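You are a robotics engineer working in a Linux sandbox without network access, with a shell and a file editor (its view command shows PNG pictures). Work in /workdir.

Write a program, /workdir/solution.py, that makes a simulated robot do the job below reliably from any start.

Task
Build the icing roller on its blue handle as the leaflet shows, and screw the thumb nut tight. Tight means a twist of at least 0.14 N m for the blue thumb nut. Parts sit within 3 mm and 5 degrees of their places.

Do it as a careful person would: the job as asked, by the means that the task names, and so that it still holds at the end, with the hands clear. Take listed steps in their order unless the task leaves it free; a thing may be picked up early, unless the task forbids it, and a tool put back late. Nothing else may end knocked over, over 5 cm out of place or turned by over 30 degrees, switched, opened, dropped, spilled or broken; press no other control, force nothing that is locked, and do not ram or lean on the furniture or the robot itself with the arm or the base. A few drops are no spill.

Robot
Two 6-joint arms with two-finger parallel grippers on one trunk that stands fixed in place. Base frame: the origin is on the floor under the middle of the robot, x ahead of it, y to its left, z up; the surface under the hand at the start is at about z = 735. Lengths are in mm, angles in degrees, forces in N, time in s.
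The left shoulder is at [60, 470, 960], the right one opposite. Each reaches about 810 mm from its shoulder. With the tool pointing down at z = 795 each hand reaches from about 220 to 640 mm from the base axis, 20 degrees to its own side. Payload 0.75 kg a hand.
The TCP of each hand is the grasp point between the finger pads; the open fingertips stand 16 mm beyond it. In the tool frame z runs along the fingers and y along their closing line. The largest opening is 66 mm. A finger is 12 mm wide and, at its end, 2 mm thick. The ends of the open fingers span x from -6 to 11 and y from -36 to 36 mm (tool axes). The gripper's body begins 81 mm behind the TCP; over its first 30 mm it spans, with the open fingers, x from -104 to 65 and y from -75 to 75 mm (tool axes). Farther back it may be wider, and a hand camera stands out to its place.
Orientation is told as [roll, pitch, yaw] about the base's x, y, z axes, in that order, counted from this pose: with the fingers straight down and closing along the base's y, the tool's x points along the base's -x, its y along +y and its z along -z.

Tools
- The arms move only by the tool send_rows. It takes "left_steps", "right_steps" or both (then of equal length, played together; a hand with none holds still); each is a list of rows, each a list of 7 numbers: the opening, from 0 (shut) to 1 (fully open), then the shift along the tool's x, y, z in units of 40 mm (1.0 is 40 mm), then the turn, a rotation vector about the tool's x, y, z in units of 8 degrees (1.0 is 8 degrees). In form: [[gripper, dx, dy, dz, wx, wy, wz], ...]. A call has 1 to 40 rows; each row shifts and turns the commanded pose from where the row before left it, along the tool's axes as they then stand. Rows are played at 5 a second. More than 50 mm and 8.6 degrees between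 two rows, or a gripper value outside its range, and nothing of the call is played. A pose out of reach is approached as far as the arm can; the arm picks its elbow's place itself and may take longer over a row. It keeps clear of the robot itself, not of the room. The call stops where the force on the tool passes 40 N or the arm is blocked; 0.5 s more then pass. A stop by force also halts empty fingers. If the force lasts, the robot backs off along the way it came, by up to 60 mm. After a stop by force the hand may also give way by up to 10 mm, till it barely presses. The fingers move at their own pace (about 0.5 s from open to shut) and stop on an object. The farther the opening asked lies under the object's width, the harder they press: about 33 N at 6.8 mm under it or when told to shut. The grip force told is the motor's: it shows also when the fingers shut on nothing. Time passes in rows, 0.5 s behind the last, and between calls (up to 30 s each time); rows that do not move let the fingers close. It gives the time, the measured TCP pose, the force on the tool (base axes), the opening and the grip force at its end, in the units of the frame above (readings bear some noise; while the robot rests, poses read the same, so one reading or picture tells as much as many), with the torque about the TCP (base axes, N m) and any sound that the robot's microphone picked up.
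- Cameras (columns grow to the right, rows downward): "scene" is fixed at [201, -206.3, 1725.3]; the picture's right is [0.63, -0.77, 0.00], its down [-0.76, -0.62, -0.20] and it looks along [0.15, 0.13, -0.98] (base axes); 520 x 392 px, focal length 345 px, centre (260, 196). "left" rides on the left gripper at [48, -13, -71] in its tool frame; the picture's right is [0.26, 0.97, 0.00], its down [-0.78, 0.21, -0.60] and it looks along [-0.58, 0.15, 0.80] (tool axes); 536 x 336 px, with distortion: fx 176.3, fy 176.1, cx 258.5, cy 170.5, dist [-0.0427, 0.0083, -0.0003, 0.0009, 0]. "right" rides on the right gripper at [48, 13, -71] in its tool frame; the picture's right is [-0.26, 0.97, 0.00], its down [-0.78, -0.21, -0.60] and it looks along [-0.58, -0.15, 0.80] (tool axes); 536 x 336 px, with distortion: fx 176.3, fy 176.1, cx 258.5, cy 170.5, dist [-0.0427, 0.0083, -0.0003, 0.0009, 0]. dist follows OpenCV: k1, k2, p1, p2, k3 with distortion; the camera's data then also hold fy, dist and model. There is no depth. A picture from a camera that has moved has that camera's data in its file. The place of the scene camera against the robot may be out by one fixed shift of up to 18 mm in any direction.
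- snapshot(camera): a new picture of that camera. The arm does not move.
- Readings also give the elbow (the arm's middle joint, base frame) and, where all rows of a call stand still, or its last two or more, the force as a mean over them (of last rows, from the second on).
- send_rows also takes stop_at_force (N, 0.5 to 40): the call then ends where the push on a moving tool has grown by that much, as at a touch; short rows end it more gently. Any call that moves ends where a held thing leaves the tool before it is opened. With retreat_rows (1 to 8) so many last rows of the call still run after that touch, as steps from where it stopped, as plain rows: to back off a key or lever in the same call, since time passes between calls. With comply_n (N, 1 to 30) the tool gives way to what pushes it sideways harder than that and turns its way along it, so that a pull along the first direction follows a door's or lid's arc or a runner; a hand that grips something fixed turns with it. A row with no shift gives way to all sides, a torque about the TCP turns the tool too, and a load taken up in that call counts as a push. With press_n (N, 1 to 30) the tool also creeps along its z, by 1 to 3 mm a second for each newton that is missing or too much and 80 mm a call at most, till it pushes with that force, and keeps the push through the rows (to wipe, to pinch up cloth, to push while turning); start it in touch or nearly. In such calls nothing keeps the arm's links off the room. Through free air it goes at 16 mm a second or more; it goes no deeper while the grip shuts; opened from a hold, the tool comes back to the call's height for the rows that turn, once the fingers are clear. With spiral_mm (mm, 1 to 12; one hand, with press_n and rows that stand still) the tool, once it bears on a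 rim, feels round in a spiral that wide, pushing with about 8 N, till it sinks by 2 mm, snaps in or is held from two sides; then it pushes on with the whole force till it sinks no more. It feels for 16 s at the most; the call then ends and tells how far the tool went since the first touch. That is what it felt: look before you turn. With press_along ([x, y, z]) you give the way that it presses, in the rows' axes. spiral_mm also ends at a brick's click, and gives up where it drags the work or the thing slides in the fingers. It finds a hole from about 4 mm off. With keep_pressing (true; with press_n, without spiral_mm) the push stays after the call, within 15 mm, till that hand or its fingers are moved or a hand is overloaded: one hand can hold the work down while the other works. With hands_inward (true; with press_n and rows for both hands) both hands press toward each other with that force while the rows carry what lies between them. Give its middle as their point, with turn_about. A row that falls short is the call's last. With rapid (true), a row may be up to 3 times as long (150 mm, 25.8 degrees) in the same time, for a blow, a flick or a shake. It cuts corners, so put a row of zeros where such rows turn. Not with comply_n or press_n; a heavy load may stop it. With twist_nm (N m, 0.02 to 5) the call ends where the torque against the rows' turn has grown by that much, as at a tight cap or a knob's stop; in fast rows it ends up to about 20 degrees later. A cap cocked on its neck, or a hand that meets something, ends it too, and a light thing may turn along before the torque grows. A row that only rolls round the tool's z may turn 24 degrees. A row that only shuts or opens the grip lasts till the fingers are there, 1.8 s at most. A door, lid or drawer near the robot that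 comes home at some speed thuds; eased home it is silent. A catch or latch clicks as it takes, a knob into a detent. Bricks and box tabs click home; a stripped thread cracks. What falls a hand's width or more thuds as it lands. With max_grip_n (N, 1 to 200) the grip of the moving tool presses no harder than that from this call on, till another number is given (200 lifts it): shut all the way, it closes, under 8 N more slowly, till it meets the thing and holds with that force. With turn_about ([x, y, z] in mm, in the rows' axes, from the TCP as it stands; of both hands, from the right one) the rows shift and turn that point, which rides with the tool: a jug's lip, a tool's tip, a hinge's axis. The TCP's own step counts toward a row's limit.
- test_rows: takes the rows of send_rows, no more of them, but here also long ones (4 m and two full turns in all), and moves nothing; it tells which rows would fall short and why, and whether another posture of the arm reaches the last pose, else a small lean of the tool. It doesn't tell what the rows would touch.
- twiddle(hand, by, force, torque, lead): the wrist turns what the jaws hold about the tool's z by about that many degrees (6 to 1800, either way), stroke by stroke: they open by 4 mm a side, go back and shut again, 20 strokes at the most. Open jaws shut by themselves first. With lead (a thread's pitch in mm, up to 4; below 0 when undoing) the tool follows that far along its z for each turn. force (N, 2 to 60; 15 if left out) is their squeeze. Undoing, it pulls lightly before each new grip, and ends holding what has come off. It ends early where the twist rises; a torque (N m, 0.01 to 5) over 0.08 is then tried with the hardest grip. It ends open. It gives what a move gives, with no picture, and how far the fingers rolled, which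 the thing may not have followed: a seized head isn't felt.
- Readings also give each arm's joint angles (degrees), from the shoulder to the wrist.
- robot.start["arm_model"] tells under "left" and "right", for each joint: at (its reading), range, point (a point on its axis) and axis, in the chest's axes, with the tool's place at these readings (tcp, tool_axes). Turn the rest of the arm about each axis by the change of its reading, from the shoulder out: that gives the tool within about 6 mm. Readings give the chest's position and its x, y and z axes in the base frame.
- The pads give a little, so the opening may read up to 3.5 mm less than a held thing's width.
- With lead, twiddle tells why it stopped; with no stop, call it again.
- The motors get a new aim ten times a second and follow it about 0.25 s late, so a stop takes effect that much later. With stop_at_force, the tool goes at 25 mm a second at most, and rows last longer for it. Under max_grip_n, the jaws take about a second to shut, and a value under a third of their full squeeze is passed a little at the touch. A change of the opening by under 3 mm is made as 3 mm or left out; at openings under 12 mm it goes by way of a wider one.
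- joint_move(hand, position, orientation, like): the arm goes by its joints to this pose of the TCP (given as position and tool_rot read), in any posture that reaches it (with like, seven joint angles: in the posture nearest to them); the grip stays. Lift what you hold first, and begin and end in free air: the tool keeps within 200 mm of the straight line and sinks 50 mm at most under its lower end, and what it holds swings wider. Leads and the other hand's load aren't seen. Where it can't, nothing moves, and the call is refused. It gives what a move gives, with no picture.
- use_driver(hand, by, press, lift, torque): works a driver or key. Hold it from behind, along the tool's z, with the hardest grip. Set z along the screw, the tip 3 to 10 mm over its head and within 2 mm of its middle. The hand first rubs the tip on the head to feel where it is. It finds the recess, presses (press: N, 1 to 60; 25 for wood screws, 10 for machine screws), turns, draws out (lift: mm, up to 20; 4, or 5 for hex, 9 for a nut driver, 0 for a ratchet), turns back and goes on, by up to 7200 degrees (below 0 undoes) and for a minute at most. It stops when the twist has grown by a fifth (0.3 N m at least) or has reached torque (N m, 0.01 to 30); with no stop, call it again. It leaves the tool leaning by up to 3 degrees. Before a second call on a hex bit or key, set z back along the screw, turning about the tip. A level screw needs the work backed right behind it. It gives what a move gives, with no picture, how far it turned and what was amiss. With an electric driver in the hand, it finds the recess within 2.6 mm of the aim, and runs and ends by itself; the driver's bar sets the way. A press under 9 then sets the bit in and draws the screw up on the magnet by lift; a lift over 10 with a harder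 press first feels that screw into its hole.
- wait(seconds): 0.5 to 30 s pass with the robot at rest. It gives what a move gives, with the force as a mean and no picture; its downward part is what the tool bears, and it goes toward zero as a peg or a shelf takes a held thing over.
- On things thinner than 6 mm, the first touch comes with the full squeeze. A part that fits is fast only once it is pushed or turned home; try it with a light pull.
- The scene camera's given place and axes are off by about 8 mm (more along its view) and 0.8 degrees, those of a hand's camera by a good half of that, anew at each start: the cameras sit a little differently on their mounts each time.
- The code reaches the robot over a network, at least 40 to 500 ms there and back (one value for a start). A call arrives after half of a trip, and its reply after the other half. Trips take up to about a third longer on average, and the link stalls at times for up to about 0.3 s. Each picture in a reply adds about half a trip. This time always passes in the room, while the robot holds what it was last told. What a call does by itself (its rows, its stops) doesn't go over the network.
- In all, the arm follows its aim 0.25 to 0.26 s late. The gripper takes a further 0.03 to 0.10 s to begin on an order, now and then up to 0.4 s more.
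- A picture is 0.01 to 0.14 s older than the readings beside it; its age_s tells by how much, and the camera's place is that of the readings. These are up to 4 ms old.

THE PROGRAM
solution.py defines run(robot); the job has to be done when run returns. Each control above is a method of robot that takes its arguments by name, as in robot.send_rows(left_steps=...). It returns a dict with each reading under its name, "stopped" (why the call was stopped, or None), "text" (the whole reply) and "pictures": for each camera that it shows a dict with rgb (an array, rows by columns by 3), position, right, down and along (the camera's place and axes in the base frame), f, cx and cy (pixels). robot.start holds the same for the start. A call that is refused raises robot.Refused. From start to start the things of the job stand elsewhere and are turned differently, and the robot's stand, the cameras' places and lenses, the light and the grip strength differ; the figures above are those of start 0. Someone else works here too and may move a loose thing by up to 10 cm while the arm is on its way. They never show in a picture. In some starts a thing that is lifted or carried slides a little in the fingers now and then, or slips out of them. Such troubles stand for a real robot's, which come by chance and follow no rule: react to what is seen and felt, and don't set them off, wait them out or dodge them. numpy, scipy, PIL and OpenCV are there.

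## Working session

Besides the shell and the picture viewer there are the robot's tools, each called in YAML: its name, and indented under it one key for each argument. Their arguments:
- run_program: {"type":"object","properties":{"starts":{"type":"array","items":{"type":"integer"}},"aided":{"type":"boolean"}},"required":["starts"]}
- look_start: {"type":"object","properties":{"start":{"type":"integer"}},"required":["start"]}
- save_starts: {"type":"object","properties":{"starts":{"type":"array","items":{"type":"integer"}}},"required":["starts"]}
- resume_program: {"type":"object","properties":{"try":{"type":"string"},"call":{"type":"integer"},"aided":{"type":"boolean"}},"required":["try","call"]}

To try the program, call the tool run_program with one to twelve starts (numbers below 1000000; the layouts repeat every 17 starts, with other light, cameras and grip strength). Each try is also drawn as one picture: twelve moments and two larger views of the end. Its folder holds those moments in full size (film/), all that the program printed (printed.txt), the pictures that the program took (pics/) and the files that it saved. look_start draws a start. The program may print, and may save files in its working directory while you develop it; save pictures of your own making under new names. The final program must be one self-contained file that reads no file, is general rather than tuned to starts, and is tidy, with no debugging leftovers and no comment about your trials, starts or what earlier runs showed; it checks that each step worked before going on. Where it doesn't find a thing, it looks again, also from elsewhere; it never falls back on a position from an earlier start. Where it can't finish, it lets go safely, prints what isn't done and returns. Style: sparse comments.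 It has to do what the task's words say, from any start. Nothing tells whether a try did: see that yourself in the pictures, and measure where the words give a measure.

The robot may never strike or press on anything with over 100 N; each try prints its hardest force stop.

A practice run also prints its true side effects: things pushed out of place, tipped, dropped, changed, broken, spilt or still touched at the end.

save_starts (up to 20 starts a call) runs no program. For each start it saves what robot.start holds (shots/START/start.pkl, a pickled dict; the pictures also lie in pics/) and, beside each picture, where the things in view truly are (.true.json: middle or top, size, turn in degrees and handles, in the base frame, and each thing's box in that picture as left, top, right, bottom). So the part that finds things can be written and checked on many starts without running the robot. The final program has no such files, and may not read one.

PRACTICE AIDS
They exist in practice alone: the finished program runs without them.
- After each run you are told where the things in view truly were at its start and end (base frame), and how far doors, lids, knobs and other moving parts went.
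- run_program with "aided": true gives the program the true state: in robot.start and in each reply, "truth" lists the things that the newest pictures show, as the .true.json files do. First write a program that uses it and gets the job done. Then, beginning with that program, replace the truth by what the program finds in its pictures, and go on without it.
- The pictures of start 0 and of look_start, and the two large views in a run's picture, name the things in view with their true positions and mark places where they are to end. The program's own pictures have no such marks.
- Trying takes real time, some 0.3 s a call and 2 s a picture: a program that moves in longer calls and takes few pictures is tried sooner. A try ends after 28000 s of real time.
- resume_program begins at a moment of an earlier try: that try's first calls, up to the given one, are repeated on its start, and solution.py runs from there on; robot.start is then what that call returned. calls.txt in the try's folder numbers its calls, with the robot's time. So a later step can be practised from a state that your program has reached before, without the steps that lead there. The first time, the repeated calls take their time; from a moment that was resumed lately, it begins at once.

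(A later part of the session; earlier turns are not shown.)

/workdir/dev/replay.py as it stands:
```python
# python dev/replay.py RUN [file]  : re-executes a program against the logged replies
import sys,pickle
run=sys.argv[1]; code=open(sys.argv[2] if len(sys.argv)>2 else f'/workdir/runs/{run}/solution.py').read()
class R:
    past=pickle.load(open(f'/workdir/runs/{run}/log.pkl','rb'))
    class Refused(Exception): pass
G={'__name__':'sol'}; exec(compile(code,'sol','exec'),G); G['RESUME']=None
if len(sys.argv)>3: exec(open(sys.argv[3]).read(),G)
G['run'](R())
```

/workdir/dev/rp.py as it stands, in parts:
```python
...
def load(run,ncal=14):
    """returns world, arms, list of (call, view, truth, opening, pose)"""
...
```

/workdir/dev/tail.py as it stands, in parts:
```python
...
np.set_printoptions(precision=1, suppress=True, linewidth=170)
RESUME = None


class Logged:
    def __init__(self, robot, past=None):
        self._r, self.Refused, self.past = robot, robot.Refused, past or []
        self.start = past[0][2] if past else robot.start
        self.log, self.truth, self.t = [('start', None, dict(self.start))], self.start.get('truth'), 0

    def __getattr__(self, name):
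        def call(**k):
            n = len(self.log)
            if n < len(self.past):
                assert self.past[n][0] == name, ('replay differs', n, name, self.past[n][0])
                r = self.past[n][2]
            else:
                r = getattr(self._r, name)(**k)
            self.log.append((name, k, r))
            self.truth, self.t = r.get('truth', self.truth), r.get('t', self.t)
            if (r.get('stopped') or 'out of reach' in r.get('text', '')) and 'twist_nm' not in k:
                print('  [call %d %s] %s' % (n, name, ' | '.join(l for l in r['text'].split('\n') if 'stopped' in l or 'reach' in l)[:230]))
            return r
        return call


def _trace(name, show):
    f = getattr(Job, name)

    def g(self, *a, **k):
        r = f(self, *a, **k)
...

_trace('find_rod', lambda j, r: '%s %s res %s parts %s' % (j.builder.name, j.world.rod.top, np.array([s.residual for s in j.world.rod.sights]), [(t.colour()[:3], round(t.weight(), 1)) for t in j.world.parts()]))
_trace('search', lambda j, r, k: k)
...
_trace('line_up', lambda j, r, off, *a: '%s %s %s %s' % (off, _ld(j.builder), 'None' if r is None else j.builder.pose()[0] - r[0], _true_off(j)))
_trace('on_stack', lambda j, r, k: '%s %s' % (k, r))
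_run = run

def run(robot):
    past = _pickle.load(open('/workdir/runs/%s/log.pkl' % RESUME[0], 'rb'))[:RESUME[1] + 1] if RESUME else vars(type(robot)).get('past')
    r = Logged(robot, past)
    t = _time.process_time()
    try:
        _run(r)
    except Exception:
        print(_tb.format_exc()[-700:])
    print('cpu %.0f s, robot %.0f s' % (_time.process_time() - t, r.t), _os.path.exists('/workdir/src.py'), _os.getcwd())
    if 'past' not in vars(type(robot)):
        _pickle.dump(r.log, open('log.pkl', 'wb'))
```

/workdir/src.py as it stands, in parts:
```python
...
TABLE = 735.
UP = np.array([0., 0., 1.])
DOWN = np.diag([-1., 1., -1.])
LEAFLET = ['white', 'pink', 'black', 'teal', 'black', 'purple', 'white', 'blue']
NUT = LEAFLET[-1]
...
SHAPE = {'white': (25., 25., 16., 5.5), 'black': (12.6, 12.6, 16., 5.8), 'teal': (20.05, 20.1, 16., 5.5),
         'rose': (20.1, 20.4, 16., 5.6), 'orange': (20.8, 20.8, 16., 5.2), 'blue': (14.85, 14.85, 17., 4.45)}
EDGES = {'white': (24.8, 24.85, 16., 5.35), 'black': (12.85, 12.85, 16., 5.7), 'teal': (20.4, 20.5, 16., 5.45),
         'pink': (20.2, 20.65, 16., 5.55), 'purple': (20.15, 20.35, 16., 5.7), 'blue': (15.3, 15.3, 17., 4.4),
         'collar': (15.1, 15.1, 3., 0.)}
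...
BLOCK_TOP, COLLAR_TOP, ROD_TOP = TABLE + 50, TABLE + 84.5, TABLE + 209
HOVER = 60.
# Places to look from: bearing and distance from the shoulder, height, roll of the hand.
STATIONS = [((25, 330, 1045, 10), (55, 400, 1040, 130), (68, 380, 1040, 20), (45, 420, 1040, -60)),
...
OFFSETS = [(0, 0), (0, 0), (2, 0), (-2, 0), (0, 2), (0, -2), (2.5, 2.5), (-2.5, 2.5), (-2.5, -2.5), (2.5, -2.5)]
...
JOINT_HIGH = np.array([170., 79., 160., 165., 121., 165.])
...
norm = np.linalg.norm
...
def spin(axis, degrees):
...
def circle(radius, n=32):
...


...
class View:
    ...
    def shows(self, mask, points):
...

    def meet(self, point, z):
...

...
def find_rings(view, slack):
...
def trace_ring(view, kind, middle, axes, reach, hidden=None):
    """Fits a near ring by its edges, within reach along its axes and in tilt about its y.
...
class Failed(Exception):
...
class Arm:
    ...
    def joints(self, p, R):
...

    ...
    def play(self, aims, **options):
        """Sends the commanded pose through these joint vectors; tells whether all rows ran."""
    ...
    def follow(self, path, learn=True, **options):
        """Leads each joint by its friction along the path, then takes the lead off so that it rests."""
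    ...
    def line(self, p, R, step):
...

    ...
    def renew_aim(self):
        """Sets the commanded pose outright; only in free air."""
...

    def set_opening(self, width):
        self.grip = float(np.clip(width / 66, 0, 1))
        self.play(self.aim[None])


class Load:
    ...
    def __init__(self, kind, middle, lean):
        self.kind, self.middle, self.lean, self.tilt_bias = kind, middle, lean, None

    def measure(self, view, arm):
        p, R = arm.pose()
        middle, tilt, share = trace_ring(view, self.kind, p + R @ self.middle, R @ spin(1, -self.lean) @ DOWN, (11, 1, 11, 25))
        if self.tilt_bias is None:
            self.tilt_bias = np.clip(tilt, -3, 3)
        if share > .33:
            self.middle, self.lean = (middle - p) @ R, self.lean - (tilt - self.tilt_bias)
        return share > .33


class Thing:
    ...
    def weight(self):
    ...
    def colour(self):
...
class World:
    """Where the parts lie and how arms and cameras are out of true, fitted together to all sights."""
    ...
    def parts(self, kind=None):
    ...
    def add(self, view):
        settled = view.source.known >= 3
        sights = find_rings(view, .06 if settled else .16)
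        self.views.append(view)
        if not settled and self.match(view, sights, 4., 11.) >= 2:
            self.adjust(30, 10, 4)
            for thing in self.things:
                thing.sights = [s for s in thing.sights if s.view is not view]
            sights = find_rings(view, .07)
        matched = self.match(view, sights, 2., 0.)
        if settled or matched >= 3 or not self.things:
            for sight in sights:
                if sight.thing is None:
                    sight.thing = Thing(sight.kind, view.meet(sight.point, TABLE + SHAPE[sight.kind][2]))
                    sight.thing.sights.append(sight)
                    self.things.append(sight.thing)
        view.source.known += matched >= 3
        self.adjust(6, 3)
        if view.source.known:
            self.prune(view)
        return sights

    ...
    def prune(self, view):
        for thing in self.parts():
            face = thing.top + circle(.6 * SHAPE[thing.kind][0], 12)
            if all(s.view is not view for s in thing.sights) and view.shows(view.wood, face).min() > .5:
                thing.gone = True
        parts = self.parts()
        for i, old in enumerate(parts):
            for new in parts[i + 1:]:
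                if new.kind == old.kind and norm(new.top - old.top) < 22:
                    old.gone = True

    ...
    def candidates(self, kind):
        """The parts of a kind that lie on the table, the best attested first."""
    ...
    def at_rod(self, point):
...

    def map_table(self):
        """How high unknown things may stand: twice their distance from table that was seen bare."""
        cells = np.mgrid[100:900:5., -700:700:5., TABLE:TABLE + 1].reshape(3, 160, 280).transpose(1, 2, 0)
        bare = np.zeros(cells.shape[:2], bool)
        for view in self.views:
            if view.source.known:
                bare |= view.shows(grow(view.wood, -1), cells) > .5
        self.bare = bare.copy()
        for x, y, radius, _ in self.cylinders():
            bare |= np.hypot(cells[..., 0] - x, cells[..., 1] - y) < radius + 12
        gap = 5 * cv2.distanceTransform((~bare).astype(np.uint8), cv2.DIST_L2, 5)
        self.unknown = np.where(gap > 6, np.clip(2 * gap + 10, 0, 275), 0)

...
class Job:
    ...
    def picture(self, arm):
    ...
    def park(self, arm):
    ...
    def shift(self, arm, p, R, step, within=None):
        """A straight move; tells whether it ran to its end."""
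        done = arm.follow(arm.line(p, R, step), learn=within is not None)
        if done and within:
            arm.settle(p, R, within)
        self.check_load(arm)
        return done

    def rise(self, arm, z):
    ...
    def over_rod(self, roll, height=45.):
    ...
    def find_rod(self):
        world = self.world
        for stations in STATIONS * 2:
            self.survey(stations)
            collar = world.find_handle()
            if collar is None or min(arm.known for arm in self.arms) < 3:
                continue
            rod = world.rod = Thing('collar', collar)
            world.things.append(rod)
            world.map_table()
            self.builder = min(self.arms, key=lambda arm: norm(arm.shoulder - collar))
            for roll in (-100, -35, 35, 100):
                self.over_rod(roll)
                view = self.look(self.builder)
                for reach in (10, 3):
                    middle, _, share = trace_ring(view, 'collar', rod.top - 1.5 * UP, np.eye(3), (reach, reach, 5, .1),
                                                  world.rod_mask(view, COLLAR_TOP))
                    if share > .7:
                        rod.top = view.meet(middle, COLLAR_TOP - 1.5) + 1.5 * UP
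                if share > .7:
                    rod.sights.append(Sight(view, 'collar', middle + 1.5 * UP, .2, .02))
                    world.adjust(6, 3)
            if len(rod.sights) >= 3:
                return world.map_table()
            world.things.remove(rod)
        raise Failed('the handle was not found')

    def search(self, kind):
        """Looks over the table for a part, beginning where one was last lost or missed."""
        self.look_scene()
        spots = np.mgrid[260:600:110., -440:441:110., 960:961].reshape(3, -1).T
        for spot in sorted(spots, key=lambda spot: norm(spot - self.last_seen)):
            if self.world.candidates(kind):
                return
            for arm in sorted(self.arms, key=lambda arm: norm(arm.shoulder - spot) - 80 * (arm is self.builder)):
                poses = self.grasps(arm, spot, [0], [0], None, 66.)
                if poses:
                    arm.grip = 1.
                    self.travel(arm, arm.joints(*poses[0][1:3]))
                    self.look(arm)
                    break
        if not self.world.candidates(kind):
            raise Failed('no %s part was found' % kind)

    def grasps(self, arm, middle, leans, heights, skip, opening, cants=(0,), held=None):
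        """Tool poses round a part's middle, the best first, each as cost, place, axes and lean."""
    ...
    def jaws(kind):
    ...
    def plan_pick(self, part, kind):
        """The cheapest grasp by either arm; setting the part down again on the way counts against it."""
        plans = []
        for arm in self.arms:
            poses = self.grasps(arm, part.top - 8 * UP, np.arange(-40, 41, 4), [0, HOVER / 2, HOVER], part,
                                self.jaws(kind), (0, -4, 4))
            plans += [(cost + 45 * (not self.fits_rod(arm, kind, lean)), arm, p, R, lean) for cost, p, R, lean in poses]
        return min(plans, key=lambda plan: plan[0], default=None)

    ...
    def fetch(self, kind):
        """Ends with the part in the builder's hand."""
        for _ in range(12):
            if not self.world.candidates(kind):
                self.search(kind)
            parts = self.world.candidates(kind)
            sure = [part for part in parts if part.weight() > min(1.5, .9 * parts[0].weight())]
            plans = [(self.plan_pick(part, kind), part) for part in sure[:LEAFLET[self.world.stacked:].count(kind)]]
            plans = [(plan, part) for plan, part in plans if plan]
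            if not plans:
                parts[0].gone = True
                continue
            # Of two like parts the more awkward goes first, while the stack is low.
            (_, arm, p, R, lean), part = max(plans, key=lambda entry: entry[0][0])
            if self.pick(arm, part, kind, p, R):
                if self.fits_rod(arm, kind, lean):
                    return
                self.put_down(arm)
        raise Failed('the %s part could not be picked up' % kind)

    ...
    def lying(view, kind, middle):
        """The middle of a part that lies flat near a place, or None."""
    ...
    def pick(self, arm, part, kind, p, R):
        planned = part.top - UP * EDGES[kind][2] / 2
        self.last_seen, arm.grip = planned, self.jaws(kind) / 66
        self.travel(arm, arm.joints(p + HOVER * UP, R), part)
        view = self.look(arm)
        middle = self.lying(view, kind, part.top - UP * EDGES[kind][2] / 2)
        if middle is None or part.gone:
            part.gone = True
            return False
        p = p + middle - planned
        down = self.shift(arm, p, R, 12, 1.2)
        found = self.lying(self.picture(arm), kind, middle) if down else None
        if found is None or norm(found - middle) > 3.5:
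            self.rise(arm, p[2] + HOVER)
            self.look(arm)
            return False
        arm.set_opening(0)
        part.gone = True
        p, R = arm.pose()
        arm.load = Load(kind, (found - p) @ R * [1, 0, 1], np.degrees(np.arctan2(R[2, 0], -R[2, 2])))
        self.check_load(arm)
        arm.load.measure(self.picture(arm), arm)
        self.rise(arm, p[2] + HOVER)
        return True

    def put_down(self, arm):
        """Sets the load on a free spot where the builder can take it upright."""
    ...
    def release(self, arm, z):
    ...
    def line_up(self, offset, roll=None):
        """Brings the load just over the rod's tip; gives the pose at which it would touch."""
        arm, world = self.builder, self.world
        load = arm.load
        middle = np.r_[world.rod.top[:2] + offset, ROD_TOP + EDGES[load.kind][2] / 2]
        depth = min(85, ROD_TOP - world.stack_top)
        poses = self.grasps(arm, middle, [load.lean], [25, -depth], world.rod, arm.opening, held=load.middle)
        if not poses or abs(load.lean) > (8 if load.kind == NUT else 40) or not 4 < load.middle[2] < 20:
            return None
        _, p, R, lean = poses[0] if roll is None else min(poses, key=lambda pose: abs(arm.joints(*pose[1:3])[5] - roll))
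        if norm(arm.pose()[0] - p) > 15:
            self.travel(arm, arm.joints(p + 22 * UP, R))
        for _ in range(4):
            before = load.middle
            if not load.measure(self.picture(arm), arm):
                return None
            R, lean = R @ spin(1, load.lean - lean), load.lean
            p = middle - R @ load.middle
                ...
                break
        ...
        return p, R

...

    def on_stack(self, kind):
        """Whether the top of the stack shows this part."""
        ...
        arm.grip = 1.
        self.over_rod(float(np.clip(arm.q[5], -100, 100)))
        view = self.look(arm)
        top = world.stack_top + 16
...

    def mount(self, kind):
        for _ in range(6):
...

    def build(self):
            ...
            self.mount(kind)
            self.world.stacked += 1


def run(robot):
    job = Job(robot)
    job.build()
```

View /workdir/runs/012_start8/film.png

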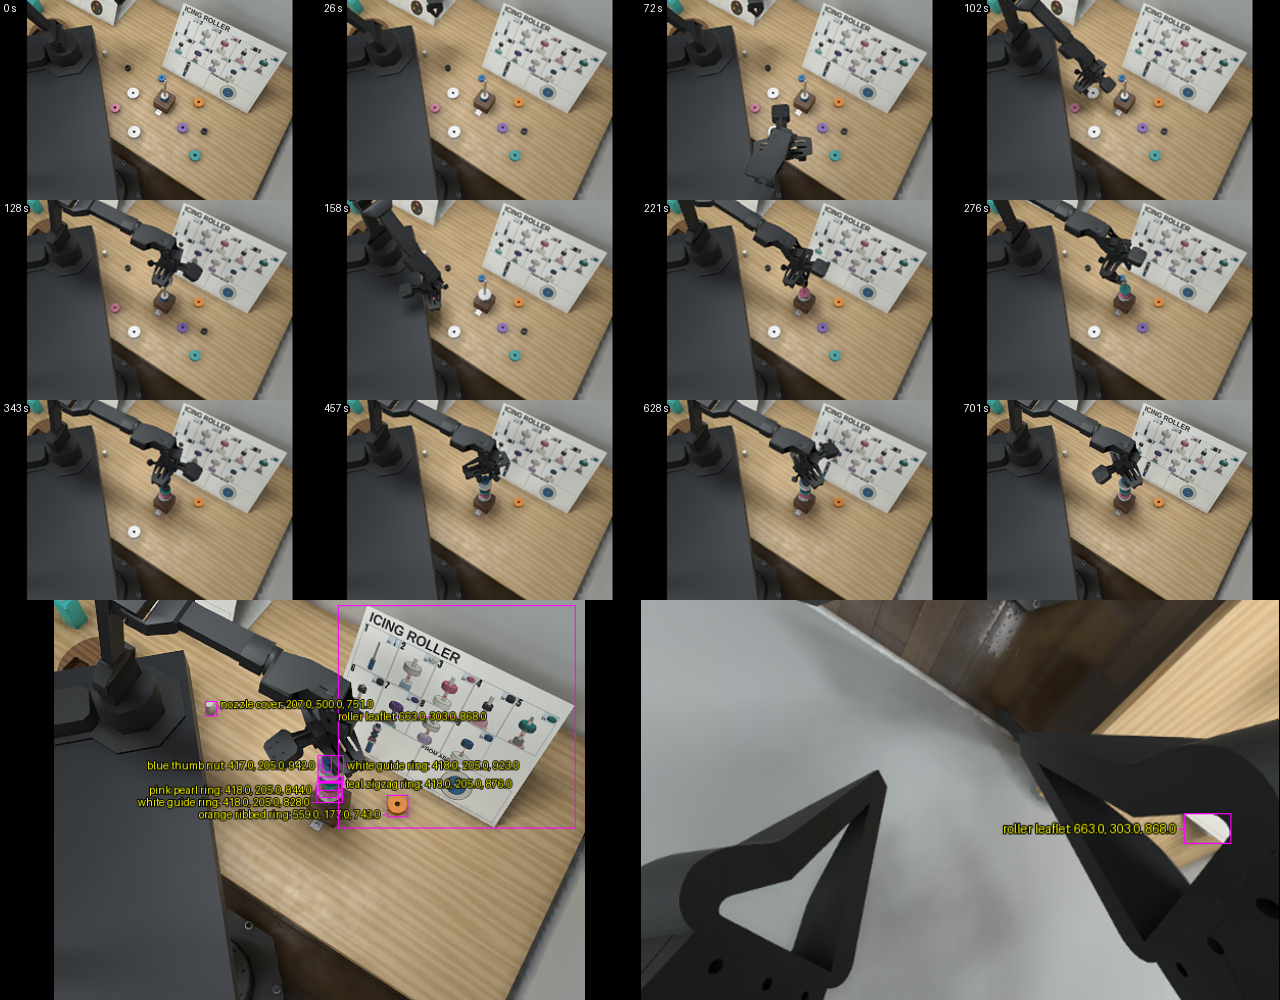

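```bash
cd /workdir
python - <<'E'
s=open('src.py').read()
def rep(a,b):
    global s
    assert s.count(a)==1,(s.count(a),a)
    s=s.replace(a,b)
rep("""HOVER = 60.
""","""NUT_SEAT, TIGHT = TABLE + 206.7, .14
HOVER, STROKE = 60., 290.
""")
rep("""        self.kind, self.middle, self.lean, self.tilt_bias = kind, middle, lean, None
""","""        self.kind, self.middle, self.lean = kind, middle, lean
""")
rep("""        middle, tilt, share = trace_ring(view, self.kind, p + R @ self.middle, R @ spin(1, -self.lean) @ DOWN, (11, 1, 11, 25))
        if self.tilt_bias is None:
            self.tilt_bias = np.clip(tilt, -3, 3)
        if share > .33:
            self.middle, self.lean = (middle - p) @ R, self.lean - (tilt - self.tilt_bias)
        return share > .33
""","""        axes = R @ spin(1, -self.lean) @ DOWN
        middle, tilt, share = trace_ring(view, self.kind, p + R @ self.middle, axes, (11, 1, 11, 25))
        if abs(tilt) < 5:
            middle, tilt, share = trace_ring(view, self.kind, middle, axes, (2, 1, 3, .1))
        if share > .33:
            self.middle, self.lean = (middle - p) @ R, self.lean - tilt
        return share > .33
""")
rep("""    def set_opening(self, width):
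        self.grip = float(np.clip(width / 66, 0, 1))
        self.play(self.aim[None])
""","""    def set_opening(self, width, **options):
        self.grip = float(np.clip(width / 66, 0, 1))
        self.play(self.aim[None], **options)

    def roll(self, by, pace, **options):
        \"\"\"Turns the last joint alone; tells whether it went all the way.\"\"\"
        count = int(abs(by) / pace) + 1
        for done in range(0, count, 38):
            rows = min(38, count - done)
            steps = [[self.grip, 0, 0, 0, 0, 0, by / count / 8]] * rows + [[self.grip] + [0] * 6] * 2
            if not self.call('send_rows', **{self.name + '_steps': steps}, **options):
                return False
            self.aim = self.aim + np.eye(6)[5] * by * rows / count
        return True

    @property
    def twist(self):
        return self.reply[self.name + '_wrist_torque'][2]
""")
rep("""        sights = find_rings(view, .06 if settled else .16)
""","""        sights = [s for s in find_rings(view, .06 if settled else .16) if not self.is_handle(s)]
""")
rep("""            face = thing.top + circle(.6 * SHAPE[thing.kind][0], 12)
            if all(s.view is not view for s in thing.sights) and view.shows(view.wood, face).min() > .5:
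                thing.gone = True
""","""            face = thing.top + circle(.6 * SHAPE[thing.kind][0], 12)
            if all(s.view is not view for s in thing.sights) and view.shows(view.wood, face).mean() > .45:
                thing.gone = view.shows(view.masks[thing.kind], face).max() < .5
""")
rep("""    def map_table(self):""","""    def is_handle(self, sight):
        if self.rod is None:
            return False
        points = np.array([sight.view.meet(sight.point, z) for z in np.arange(TABLE, self.stack_top + 9, 8)])
        return norm((points - self.rod.top)[:, :2], axis=1).min() < 24

    def map_table(self):""")
rep("""            if len(rod.sights) >= 3:
                return world.map_table()
""","""            if len(rod.sights) >= 3:
                world.things = [t for t in world.things if t is rod or not all(map(world.is_handle, t.sights))]
                return world.map_table()
""")
rep("""        for spot in sorted(spots, key=lambda spot: norm(spot - self.last_seen)):
            if self.world.candidates(kind):
                return
            for arm""","""        for spot in sorted(spots, key=lambda spot: norm(spot - self.last_seen)):
            for arm""")
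rep("""                    break
        if not self.world.candidates(kind):
            raise Failed('no %s part was found' % kind)
""","""                    break
            if self.world.candidates(kind):
                return
        raise Failed('no %s part was found' % kind)
""")
rep("""                parts[0].gone = True
                continue
""","""                parts[0].gone, self.last_seen = True, parts[0].top
                continue
""")
rep("""        done = arm.follow(arm.line(p, R, step), learn=within is not None)
        if done and within:
""","""        done = arm.follow(arm.line(p, R, step), learn=within is not None)
        if within and (done or norm(arm.pose()[0] - p) < 7):
""")
rep("""        down = self.shift(arm, p, R, 12, 1.2)
        found = self.lying(self.picture(arm), kind, middle) if down else None
        if found is None or norm(found - middle) > 3.5:
            self.rise(arm, p[2] + HOVER)
""","""        self.shift(arm, p, R, 12, 1.2)
        found = self.lying(self.picture(arm), kind, middle)
        if found is None or norm(found - arm.pose()[0] - middle + p) > 4:
            self.rise(arm, p[2] + HOVER)
""")
rep("""        arm.set_opening(0)
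        part.gone = True
""","""        arm.set_opening(0)
        part.gone = True
""")
rep("""        arm.load.measure(self.picture(arm), arm)
        self.rise(arm, p[2] + HOVER)
""","""        self.rise(arm, p[2] + HOVER)
""")
rep("""        if not poses or abs(load.lean) > (8 if load.kind == NUT else 40) or not 4 < load.middle[2] < 20:
            return None
""","""        if not poses:
            return None
""")
rep("""            if not load.measure(self.picture(arm), arm):
                return None
""","""            seen = load.measure(self.picture(arm), arm)
            if not seen or abs(load.lean) > (4 if load.kind == NUT else 42) or not 3 < load.middle[2] < 21:
                return None
""")
rep("""    def on_stack(self, kind):""",'''    def start_nut(self):
        """Sets the nut on the rod's tip and gives it a first turn; it is let go only if it has sunk."""
        arm = self.builder
        for offset in OFFSETS:
            pose = self.line_up(offset, -STROKE / 2)
            if pose is None:
                break
            (p, R), start = pose, arm.q[5]
            for depth in (0, 2.5, 4.5):
                self.shift(arm, p - depth * UP, R, 3)
            turned = arm.roll(STROKE / 2 - start, 8, twist_nm=.2)
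            here, axes = arm.pose()
            self.shift(arm, np.r_[here[:2], p[2] - 5.5], axes, 3)
            arm.load.measure(self.picture(arm), arm)
            here, axes = arm.pose()
            if turned and (here + axes @ arm.load.middle)[2] < ROD_TOP + EDGES[NUT][2] / 2 - 2.2:
                return self.release(arm, ROD_TOP + 45)
            arm.roll(start - 10 - arm.q[5], 8)
            self.shift(arm, p + 7 * UP, R, 4)
            arm.renew_aim()
        self.rise(arm, ROD_TOP + 50)
        self.put_down(arm)

    def find_nut(self, near):
        middle, _, share = trace_ring(self.picture(self.builder), NUT, near, np.eye(3), (5, 5, 7, .1))
        if share < .4:
            raise Failed('the thumb nut is not seen on the rod')
        return middle

    def tighten(self):
        """Screws the nut down stroke by stroke; gives the twist that it bore at its seat."""
        arm = self.builder
        self.over_rod(-STROKE / 2)
        middle = np.r_[self.world.rod.top[:2], NUT_SEAT + 6]
        for _ in range(16):
            middle = self.find_nut(middle)
            q = arm.joints(middle + 13 * UP, DOWN)
            self.shift(arm, *arm.pose(np.r_[q[:5], -STROKE / 2]), 8, .9)
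            arm.set_opening(0, max_grip_n=30)
            if not 24 < arm.opening < 34:
                raise Failed('the thumb nut is not between the fingers')
            twist = 0.
            if not arm.roll(STROKE, 10 if middle[2] > NUT_SEAT + 2.8 else 4, twist_nm=.2):
                for _ in range(min(20, int(JOINT_HIGH[5] - arm.q[5]))):
                    arm.roll(1, 2)
                    twist = arm.twist
                    if twist > 2 * TIGHT:
                        break
            arm.set_opening(48)
            if twist > 2 * TIGHT and self.find_nut(middle)[2] < NUT_SEAT + 2.5:
                self.rise(arm, ROD_TOP + 60)
                return twist
            arm.roll(-STROKE / 2 - arm.q[5], 22)
        raise Failed('the thumb nut is not tight')

    def on_stack(self, kind):''')
rep("""        self.over_rod(float(np.clip(arm.q[5], -100, 100)))
""","""        self.over_rod(-STROKE / 2 if kind == NUT else np.clip(arm.q[5], -100, 100))
""")
rep("""                for arm in self.arms:
                    arm.set_opening(self.jaws(kind) if arm.grip == 0 else 66 * arm.grip)
                    p = arm.pose()[0]
                    self.rise(arm, ROD_TOP + 40 if self.world.at_rod(p) else TABLE + HOVER + 20)
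""","""                self.let_go()
""")
rep("""    def mount(self, kind):""","""    def let_go(self):
        for arm in self.arms:
            arm.load = None
            if arm.grip == 0:
                arm.set_opening(max(54, arm.opening + 16))
            self.rise(arm, ROD_TOP + 45 if self.world.at_rod(arm.pose()[0]) else TABLE + HOVER + 20)

    def mount(self, kind):""")
rep("""            self.world.stacked += 1


def run(robot):
    job = Job(robot)
    job.build()
""","""            self.world.stacked += 1
        twist = self.tighten()
        print('The roller is built; the thumb nut bore %.2f N m.' % twist)

    def clear_hands(self):
        for arm in self.arms:
            if arm.load:
                try:
                    self.rise(arm, ROD_TOP + 50 if self.world.at_rod(arm.pose()[0]) else TABLE + HOVER)
                    self.put_down(arm)
                except (Failed, Lost) as trouble:
                    print(trouble)
        self.let_go()
        for arm in self.arms:
            self.park(arm)


def run(robot):
    job = Job(robot)
    try:
        job.build()
    except (Failed, robot.Refused) as trouble:
        left = ['%s part not mounted' % kind for kind in LEAFLET[job.world.stacked:]] + ['thumb nut not tightened']
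        print('Not done (%s): %s.' % (trouble, ', '.join(left)))
    try:
        job.clear_hands()
    except (Failed, robot.Refused) as trouble:
        print('The hands could not be drawn clear:', trouble)
""")
open('src.py','w').write(s)

t=open('dev/tail.py').read()
t=t.replace("RESUME = None\n","""RESUME = None
_lines, _say = [], print


def print(*a):
    _lines.append(' '.join(map(str, a)))
    if _REPLAY: _say(_lines[-1])


_REPLAY = False
_add = World.add


def _slim(self, view):
    for old in self.views[-1:]:
        old.rgb = old.bluish = None; old.masks = {'white': old.masks['white']}
    return _add(self, view)


World.add = _slim


def _bare(r):
    return {**r, 'pictures': {c: {**p, 'rgb': None} for c, p in r.get('pictures', {}).items()}}


def _full(run, n, r):
    return {**r, 'pictures': {c: {**p, 'rgb': cv2.imread('/workdir/runs/%s/pics/%03d_%s.png' % (run, n, c))[..., ::-1].copy() if p['rgb'] is None else p['rgb']} for c, p in r.get('pictures', {}).items()}}
""")
t=t.replace("r = self.past[n][2]","r = _full(RESUME[0], n, self.past[n][2])").replace("self.log.append((name, k, r))","self.log.append((name, k, r if RESUME else _bare(r)))")
t=t.replace("            if (r.get('stopped')","            if [l for l in r.get('text', '').split('\\n') if any(w in l for w in ('sound', 'heard', 'thud', 'crack', 'click'))]: print('  [call %d]' % n, r['text'].split('\\n')[-3:])\n            if (r.get('stopped')")
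t=t.replace("_trace('on_stack'","_trace('find_nut', lambda j, r, m: '%s tq %.2f q6 %.0f' % (r - np.r_[j.world.rod.top[:2], 0], j.builder.twist, j.builder.q[5]))\n_trace('on_stack'")
t=t.replace("[(t.colour()[:3], round(t.weight(), 1)) for t in j.world.parts()]","' '.join('%s%.0f' % (t.colour()[:3], t.weight()) for t in j.world.parts())")
t=t[:t.index("def run(robot):")]+'''def run(robot):
    past = _pickle.load(open('/workdir/runs/%s/log.pkl' % RESUME[0], 'rb'))[:RESUME[1] + 1] if RESUME else None
    r = Logged(robot, past)
    t = _time.process_time()
    try:
        _run(r)
    except Exception:
        print(_tb.format_exc()[-900:])
    if not _REPLAY:
        _pickle.dump(r.log, open('log.pkl', 'wb'))
        open('trace.txt', 'w').write('\\n'.join(_lines) + '\\n')
        _say(_lines[-1][-500:], '| cpu %.0f s' % (_time.process_time() - t))
'''
open('dev/tail.py','w').write(t)
open('dev/replay.py','w').write('''# python dev/replay.py RUN [prog|-] [patch] : re-executes a program against the logged replies
import sys
run=sys.argv[1]; code=open(sys.argv[2] if len(sys.argv)>2 and sys.argv[2]!='-' else f'/workdir/runs/{run}/solution.py').read()
class R:
    class Refused(Exception): pass
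G={'__name__':'sol'}; exec(compile(code,'sol','exec'),G); G['RESUME']=(run,10**6); G['_REPLAY']=True
if len(sys.argv)>3: exec(open(sys.argv[3]).read(),G)
G['run'](R())
''')
E
cat src.py dev/tail.py > solution.py; python -c "import solution"; python - <<'E'
import pickle,cv2,numpy as np
L=pickle.load(open('/workdir/runs/011_start8/log.pkl','rb'))
print(np.array_equal(L[259][2]['pictures']['left']['rgb'],cv2.imread('/workdir/runs/011_start8/pics/259_left.png')[...,::-1]), [n for n,k,r in L[1:] if n!='snapshot' and r.get('pictures')][:3])
E
rm -f /tmp/009*.pkl
```

```text
[ WARN:0@0.089] global loadsave.cpp:275 findDecoder imread_('/workdir/runs/011_start8/pics/259_left.png'): can't open/read file: check file path/integrity
Traceback (most recent call last):
  File "<stdin>", line 3, in <module>
TypeError: 'NoneType' object is not subscriptable
```

run_program:
  starts: [0,6,3,10,12]
  aided: true

```text
start 0: the program ran to its end; ended at 679 s after 341 calls; force stops 0; side effects: none; picture: runs/013_start0/film.png
truly, at the start (base frame, mm): white guide ring middle [562.0, -77.0, 743.0], turned -29.0 degrees; pink pearl ring middle [332.0, -242.0, 743.0], turned -49.0 degrees; black spacer middle [340.0, -383.0, 743.0], turned 58.0 degrees; teal zigzag ring middle [439.0, -303.0, 743.0], turned 49.0 degrees; black spacer middle [570.0, 122.0, 743.0], turned -139.0 degrees; purple wave ring middle [376.0, 8.0, 743.0], turned -108.0 degrees; white guide ring middle [468.0, 41.0, 743.0], turned 110.0 degrees; blue thumb nut middle [347.0, -127.0, 743.0], turned -16.0 degrees; nozzle cover middle [370.0, 207.0, 751.0], turned -90.0 degrees; roller handle middle [440.0, -150.0, 842.0], turned -90.0 degrees; nozzle cover middle [435.0, 207.0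, 751.0], turned -90.0 degrees; orange ribbed ring middle [520.0, -270.0, 743.0], turned -90.0 degrees; nozzle cover middle [500.0, 207.0, 751.0], turned -90.0 degrees; teal screw ring middle [350.0, 273.0, 743.0], turned -90.0 degrees; yellow screw ring middle [420.0, 273.0, 743.0], turned -90.0 degrees; piping nozzle middle [370.0, 340.0, 752.0], turned -90.0 degrees
truly, at the end (base frame, mm): white guide ring middle [440.0, -150.0, 828.0], turned -68.0 degrees; pink pearl ring middle [440.0, -150.0, 844.0], turned -75.0 degrees; black spacer middle [440.0, -150.0, 860.0], turned 69.0 degrees; teal zigzag ring middle [440.0, -150.0, 876.0], turned 52.0 degrees; black spacer middle [440.0, -150.0, 892.0], turned 153.0 degrees; purple wave ring middle [440.0, -150.0, 907.0], turned -136.0 degrees; white guide ring middle [440.0, -150.0, 923.0], turned 92.0 degrees; blue thumb nut middle [440.0, -150.0, 942.0], turned 32.0 degrees; bottle caddy middle [440.0, 485.0, 756.0], turned -90.0 degrees; piping nozzle middle [370.0, 340.0, 752.0], turned -90.0 degrees; pink icing bottle middle [350.0, 655.0, 786.0], turned -95.0 degrees; piping nozzle middle [435.0, 340.0, 752.0], turned -90.0 degrees; teal screw ring middle [350.0, 273.0, 743.0], turned -90.0 degrees; nozzle brush middle [341.0, 745.0, 796.0], turned -90.0 degrees; piping nozzle middle [500.0, 340.0, 752.0], turned -90.0 degrees; yellow screw ring middle [420.0, 273.0, 743.0], turned -90.0 degrees
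The roller is built; the thumb nut bore 0.29 N m. | cpu 40 s

start 6: the program ran to its end; ended at 291 s after 105 calls; force stops 0; side effects: none; picture: runs/013_start6/film.png
truly, at the start (base frame, mm): white guide ring middle [351.0, -277.0, 743.0], turned -167.0 degrees; pink pearl ring middle [502.0, 29.0, 743.0], turned -127.0 degrees; black spacer middle [272.0, 90.0, 743.0], turned -119.0 degrees; teal zigzag ring middle [291.0, -391.0, 743.0], turned 30.0 degrees; black spacer middle [293.0, -57.0, 743.0], turned 2.0 degrees; purple wave ring middle [275.0, -253.0, 743.0], turned -3.0 degrees; white guide ring middle [485.0, -76.0, 743.0], turned 145.0 degrees; blue thumb nut middle [390.0, -348.0, 743.0], turned -131.0 degrees; nozzle cover middle [320.0, 207.0, 751.0], turned -90.0 degrees; nozzle cover middle [385.0, 207.0, 751.0], turned -90.0 degrees; roller handle middle [390.0, -150.0, 842.0], turned -90.0 degrees; nozzle cover middle [450.0, 207.0, 751.0], turned -90.0 degrees; orange ribbed ring middle [470.0, -270.0, 743.0], turned -90.0 degrees; yellow screw ring middle [370.0, 273.0, 743.0], turned -90.0 degrees; teal screw ring middle [300.0, 273.0, 743.0], turned -90.0 degrees; pink screw ring middle [440.0, 273.0, 743.0], turned -90.0 degrees
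truly, at the end (base frame, mm): white guide ring middle [351.0, -277.0, 743.0], turned -167.0 degrees; pink pearl ring middle [502.0, 29.0, 743.0], turned -127.0 degrees; black spacer middle [272.0, 90.0, 743.0], turned -119.0 degrees; teal zigzag ring middle [291.0, -391.0, 743.0], turned 30.0 degrees; black spacer middle [293.0, -57.0, 743.0], turned 2.0 degrees; purple wave ring middle [275.0, -253.0, 743.0], turned -3.0 degrees; white guide ring middle [485.0, -76.0, 743.0], turned 145.0 degrees; blue thumb nut middle [390.0, -348.0, 743.0], turned -131.0 degrees; bottle caddy middle [390.0, 485.0, 756.0], turned -90.0 degrees; piping nozzle middle [320.0, 340.0, 752.0], turned -90.0 degrees; piping nozzle middle [385.0, 340.0, 752.0], turned -90.0 degrees; piping nozzle middle [450.0, 340.0, 752.0], turned -90.0 degrees; teal screw ring middle [300.0, 273.0, 743.0], turned -90.0 degrees; yellow screw ring middle [370.0, 273.0, 743.0], turned -90.0 degrees; pink screw ring middle [440.0, 273.0, 743.0], turned -90.0 degrees; nozzle cover middle [320.0, 207.0, 751.0], turned -90.0 degrees
Not done (the handle was not found): white part not mounted, pink part not mounted, black part not mounted, teal part not mounted, black part not mounted, purple part not mounted, white part not mounted, blue part not mounted, thumb nut not tightened. | cpu 50 s

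start 3: the program ran to its end; ended at 684 s after 351 calls; force stops 0; side effects: none; picture: runs/013_start3/film.png
truly, at the start (base frame, mm): white guide ring middle [403.0, -339.0, 743.0], turned -22.0 degrees; pink pearl ring middle [594.0, -63.0, 743.0], turned -46.0 degrees; black spacer middle [530.0, -56.0, 743.0], turned 47.0 degrees; teal zigzag ring middle [552.0, -203.0, 743.0], turned 120.0 degrees; black spacer middle [260.0, 53.0, 743.0], turned 18.0 degrees; purple wave ring middle [446.0, 16.0, 743.0], turned -78.0 degrees; white guide ring middle [297.0, -79.0, 743.0], turned -134.0 degrees; blue thumb nut middle [384.0, -38.0, 743.0], turned 29.0 degrees; roller handle middle [440.0, -150.0, 842.0], turned -90.0 degrees; nozzle cover middle [370.0, 207.0, 751.0], turned -90.0 degrees; nozzle cover middle [435.0, 207.0, 751.0], turned -90.0 degrees; nozzle cover middle [500.0, 207.0, 751.0], turned -90.0 degrees; teal screw ring middle [350.0, 273.0, 743.0], turned -90.0 degrees; yellow screw ring middle [420.0, 273.0, 743.0], turned -90.0 degrees; orange ribbed ring middle [520.0, -270.0, 743.0], turned -90.0 degrees; pink screw ring middle [490.0, 273.0, 743.0], turned -90.0 degrees
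truly, at the end (base frame, mm): white guide ring middle [440.0, -150.0, 923.0], turned -7.0 degrees; pink pearl ring middle [440.0, -151.0, 844.0], turned -58.0 degrees; black spacer middle [440.0, -151.0, 860.0], turned 86.0 degrees; teal zigzag ring middle [440.0, -151.0, 876.0], turned 129.0 degrees; black spacer middle [440.0, -151.0, 892.0], turned 16.0 degrees; purple wave ring middle [440.0, -151.0, 907.0], turned -91.0 degrees; white guide ring middle [440.0, -150.0, 828.0], turned -152.0 degrees; blue thumb nut middle [440.0, -150.0, 942.0], turned 159.0 degrees; bottle caddy middle [440.0, 485.0, 756.0], turned -90.0 degrees; piping nozzle middle [370.0, 340.0, 752.0], turned -90.0 degrees; piping nozzle middle [435.0, 340.0, 752.0], turned -90.0 degrees; teal screw ring middle [350.0, 273.0, 743.0], turned -90.0 degrees; piping nozzle middle [500.0, 340.0, 752.0], turned -90.0 degrees; yellow screw ring middle [420.0, 273.0, 743.0], turned -90.0 degrees; nozzle cover middle [370.0, 207.0, 751.0], turned -90.0 degrees; pink screw ring middle [490.0, 273.0, 743.0], turned -90.0 degrees
The roller is built; the thumb nut bore 0.33 N m. | cpu 42 s

start 10: the program ran to its end; ended at 610 s after 336 calls; force stops 0; side effects: none; picture: runs/013_start10/film.png
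truly, at the start (base frame, mm): white guide ring middle [445.0, -447.0, 743.0], turned -21.0 degrees; pink pearl ring middle [547.0, -72.0, 743.0], turned 10.0 degrees; black spacer middle [338.0, -22.0, 743.0], turned 76.0 degrees; teal zigzag ring middle [614.0, -374.0, 743.0], turned 152.0 degrees; black spacer middle [407.0, -106.0, 743.0], turned -96.0 degrees; purple wave ring middle [363.0, -366.0, 743.0], turned -5.0 degrees; white guide ring middle [369.0, 88.0, 743.0], turned 52.0 degrees; blue thumb nut middle [530.0, -210.0, 743.0], turned -139.0 degrees; nozzle cover middle [420.0, 207.0, 751.0], turned -90.0 degrees; roller handle middle [490.0, -150.0, 842.0], turned -90.0 degrees; nozzle cover middle [485.0, 207.0, 751.0], turned -90.0 degrees; orange ribbed ring middle [570.0, -270.0, 743.0], turned -90.0 degrees; yellow screw ring middle [470.0, 273.0, 743.0], turned -90.0 degrees; nozzle cover middle [550.0, 207.0, 751.0], turned -90.0 degrees
truly, at the end (base frame, mm): white guide ring middle [490.0, -150.0, 923.0], turned -3.0 degrees; pink pearl ring middle [490.0, -150.0, 844.0], turned 1.0 degrees; black spacer middle [490.0, -150.0, 892.0], turned 46.0 degrees; teal zigzag ring middle [490.0, -150.0, 876.0], turned 170.0 degrees; black spacer middle [490.0, -150.0, 860.0], turned 104.0 degrees; purple wave ring middle [490.0, -150.0, 907.0], turned 10.0 degrees; white guide ring middle [490.0, -150.0, 828.0], turned 9.0 degrees; blue thumb nut middle [490.0, -150.0, 942.0], turned -85.0 degrees; piping nozzle middle [420.0, 340.0, 752.0], turned -90.0 degrees; piping nozzle middle [485.0, 340.0, 752.0], turned -90.0 degrees; teal screw ring middle [400.0, 273.0, 743.0], turned -90.0 degrees; yellow screw ring middle [470.0, 273.0,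 743.0], turned -90.0 degrees; piping nozzle middle [550.0, 340.0, 752.0], turned -90.0 degrees; nozzle cover middle [420.0, 207.0, 751.0], turned -90.0 degrees; pink screw ring middle [540.0, 273.0, 743.0], turned -90.0 degrees; nozzle cover middle [485.0, 207.0, 751.0], turned -90.0 degrees
The roller is built; the thumb nut bore 0.30 N m. | cpu 42 s

start 12: the program ran to its end; ended at 259 s after 105 calls; force stops 0; side effects: none; picture: runs/013_start12/film.png
truly, at the start (base frame, mm): white guide ring middle [336.0, -402.0, 743.0], turned -141.0 degrees; pink pearl ring middle [229.0, -18.0, 743.0], turned 8.0 degrees; black spacer middle [423.0, -75.0, 743.0], turned 139.0 degrees; teal zigzag ring middle [458.0, -374.0, 743.0], turned -79.0 degrees; black spacer middle [314.0, -143.0, 743.0], turned 26.0 degrees; purple wave ring middle [382.0, -240.0, 743.0], turned 45.0 degrees; white guide ring middle [461.0, 22.0, 743.0], turned 145.0 degrees; blue thumb nut middle [302.0, -17.0, 743.0], turned -29.0 degrees; roller handle middle [390.0, -150.0, 842.0], turned -90.0 degrees; nozzle cover middle [320.0, 207.0, 751.0], turned -90.0 degrees; nozzle cover middle [385.0, 207.0, 751.0], turned -90.0 degrees; nozzle cover middle [450.0, 207.0, 751.0], turned -90.0 degrees; yellow screw ring middle [370.0, 273.0, 743.0], turned -90.0 degrees; teal screw ring middle [300.0, 273.0, 743.0], turned -90.0 degrees; pink screw ring middle [440.0, 273.0, 743.0], turned -90.0 degrees; orange ribbed ring middle [470.0, -270.0, 743.0], turned -90.0 degrees
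truly, at the end (base frame, mm): white guide ring middle [336.0, -402.0, 743.0], turned -141.0 degrees; pink pearl ring middle [229.0, -18.0, 743.0], turned 8.0 degrees; black spacer middle [423.0, -75.0, 743.0], turned 139.0 degrees; teal zigzag ring middle [458.0, -374.0, 743.0], turned -79.0 degrees; black spacer middle [314.0, -143.0, 743.0], turned 26.0 degrees; purple wave ring middle [382.0, -240.0, 743.0], turned 45.0 degrees; white guide ring middle [461.0, 22.0, 743.0], turned 145.0 degrees; blue thumb nut middle [302.0, -17.0, 743.0], turned -29.0 degrees; bottle caddy middle [390.0, 485.0, 756.0], turned -90.0 degrees; piping nozzle middle [320.0, 340.0, 752.0], turned -90.0 degrees; piping nozzle middle [385.0, 340.0, 752.0], turned -90.0 degrees; piping nozzle middle [450.0, 340.0, 752.0], turned -90.0 degrees; teal screw ring middle [300.0, 273.0, 743.0], turned -90.0 degrees; yellow screw ring middle [370.0, 273.0, 743.0], turned -90.0 degrees; pink screw ring middle [440.0, 273.0, 743.0], turned -90.0 degrees; nozzle cover middle [320.0, 207.0, 751.0], turned -90.0 degrees
Not done (the handle was not found): white part not mounted, pink part not mounted, black part not mounted, teal part not mounted, black part not mounted, purple part not mounted, white part not mounted, blue part not mounted, thumb nut not tightened. | cpu 47 s
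```

```bash
cd /workdir; ls runs/013_start6/pics | grep png | head -20 | tr '\n' ' '; python - <<'E'
import pickle
L=pickle.load(open('/workdir/runs/013_start6/log.pkl','rb'))
print([(i,k['camera']) for i,(n,k,r) in enumerate(L) if n=='snapshot'][:17])
E
cat runs/013_start0/trace.txt | cut -c1-170
```

```text
000_left.png 000_right.png 000_scene.png 006_scene.png 008_left.png 011_left.png 014_left.png 016_left.png 021_right.png 024_right.png 027_right.png 030_right.png 034_left.png 037_left.png 040_left.png 042_left.png 044_scene.png 047_left.png 050_left.png 052_left.png [(5, 'scene'), (7, 'left'), (9, 'left'), (11, 'left'), (13, 'left'), (16, 'right'), (18, 'right'), (20, 'right'), (22, 'right'), (25, 'left'), (27, 'left'), (29, 'left'), (31, 'left'), (32, 'scene'), (34, 'left'), (36, 'left'), (38, 'left')]
  30 t  72 find_rod right [ 439.9 -152.1  819.5] res [1.3 0.6 0.3 0.4] parts whi6 whi6 bla3 bla3 pin9 pur7 blu9 tea6 tea0 ora7
  41 t  94 pick white right [561.6 -79.5] True held [ 3.3  0.  14.8] lean -16.4 op 48.1
  50 t 108 line_up (0, 0) held [ 2.1  0.3 15.7] lean -16.4 op 48.1 [0.7 1.2 6.1] true off [0. 1. 7.]
  63 t 130 on_stack white True
  70 t 145 pick pink right [ 331.5 -244. ] True held [ 2.6 -0.  11.7] lean -0.2 op 40.8
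  78 t 158 line_up (0, 0) held [ 1.3  0.3 12.9] lean -0.2 op 40.8 [-0.  -0.3  4.6] true off [-1.  0.  5.]
  91 t 181 on_stack pink True
 100 t 203 pick black left [570.2 120.2] True held [ 1.9 -0.  12.8] lean -8.2 op 23.9
 110 t 219 put_down [280.  60. 743.]
 118 t 238 pick black right [ 339.2 -384.8] True held [ 1.8  0.  12.8] lean -0.1 op 23.9
 127 t 252 line_up (0, 0) held [ 0.5  0.3 14.2] lean -0.1 op 23.9 [0.8 0.  2.9] true off [0. 0. 3.]
 140 t 275 on_stack black True
 147 t 290 pick teal right [ 438.9 -305. ] True held [ 1.6  0.  12.2] lean -0.1 op 42.9
 153 t 300 line_up (0, 0) held [ 1.   0.4 12.8] lean -0.1 op 42.9 [ 0.1 -0.1  5.9] true off [0. 0. 6.]
 166 t 323 on_stack teal True
 176 t 344 pick black right [279.1  61.5] True held [ 0.8  0.  11.4] lean -0.0 op 24.7
 181 t 352 line_up (0, 0) held [ 1.1  0.3 11.5] lean -0.0 op 24.7 [-0.5  0.3  4.8] true off [-1.  0.  5.]
 194 t 373 on_stack black True
 201 t 388 pick purple right [376.3   6.3] True held [ 1.8 -0.  12.2] lean -0.1 op 42.6
 206 t 396 line_up (0, 0) held [ 1.8  0.7 11.7] lean -0.1 op 42.6 [ 0.3 -0.1  4.3] true off [1. 0. 4.]
 218 t 415 on_stack purple True
 226 t 431 pick white right [468.5  39. ] True held [ 2.8 -0.  16. ] lean -20.0 op 48.9
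 235 t 445 line_up (0, 0) held [ 1.7  0.2 17.1] lean -18.3 op 48.9 [0.9 0.1 5. ] true off [0. 0. 6.]
 246 t 462 on_stack white True
 252 t 477 pick blue right [ 347.4 -128.9] True held [ 2.   0.  11.9] lean 0.1 op 29.6
 261 t 491 line_up (0, 0) held [ 2.7  0.4 11.4] lean 0.2 op 29.6 [-0.1 -0.2  4.9] true off [-1.  0.  5.]
 272 t 521 on_stack blue True
 274 t 523 find_nut [  0.2  -0.7 948.6] tq 0.00 q6 -146
 282 t 544 find_nut [  1.9  -0.8 949.2] tq -0.06 q6 -145
 290 t 563 find_nut [  1.6  -0.5 948.1] tq -0.04 q6 -145
 296 t 579 find_nut [  1.4  -0.8 946.8] tq -0.05 q6 -145
 307 t 603 find_nut [  1.6  -0.6 946. ] tq -0.03 q6 -145
 313 t 619 find_nut [  1.9  -0.8 945.2] tq -0.01 q6 -145
 320 t 637 find_nut [  1.7  -0.4 944.1] tq -0.03 q6 -144
 338 t 672 find_nut [ -0.8  -0.3 942.8] tq 0.03 q6 8
The roller is built; the thumb nut bore 0.29 N m.
```

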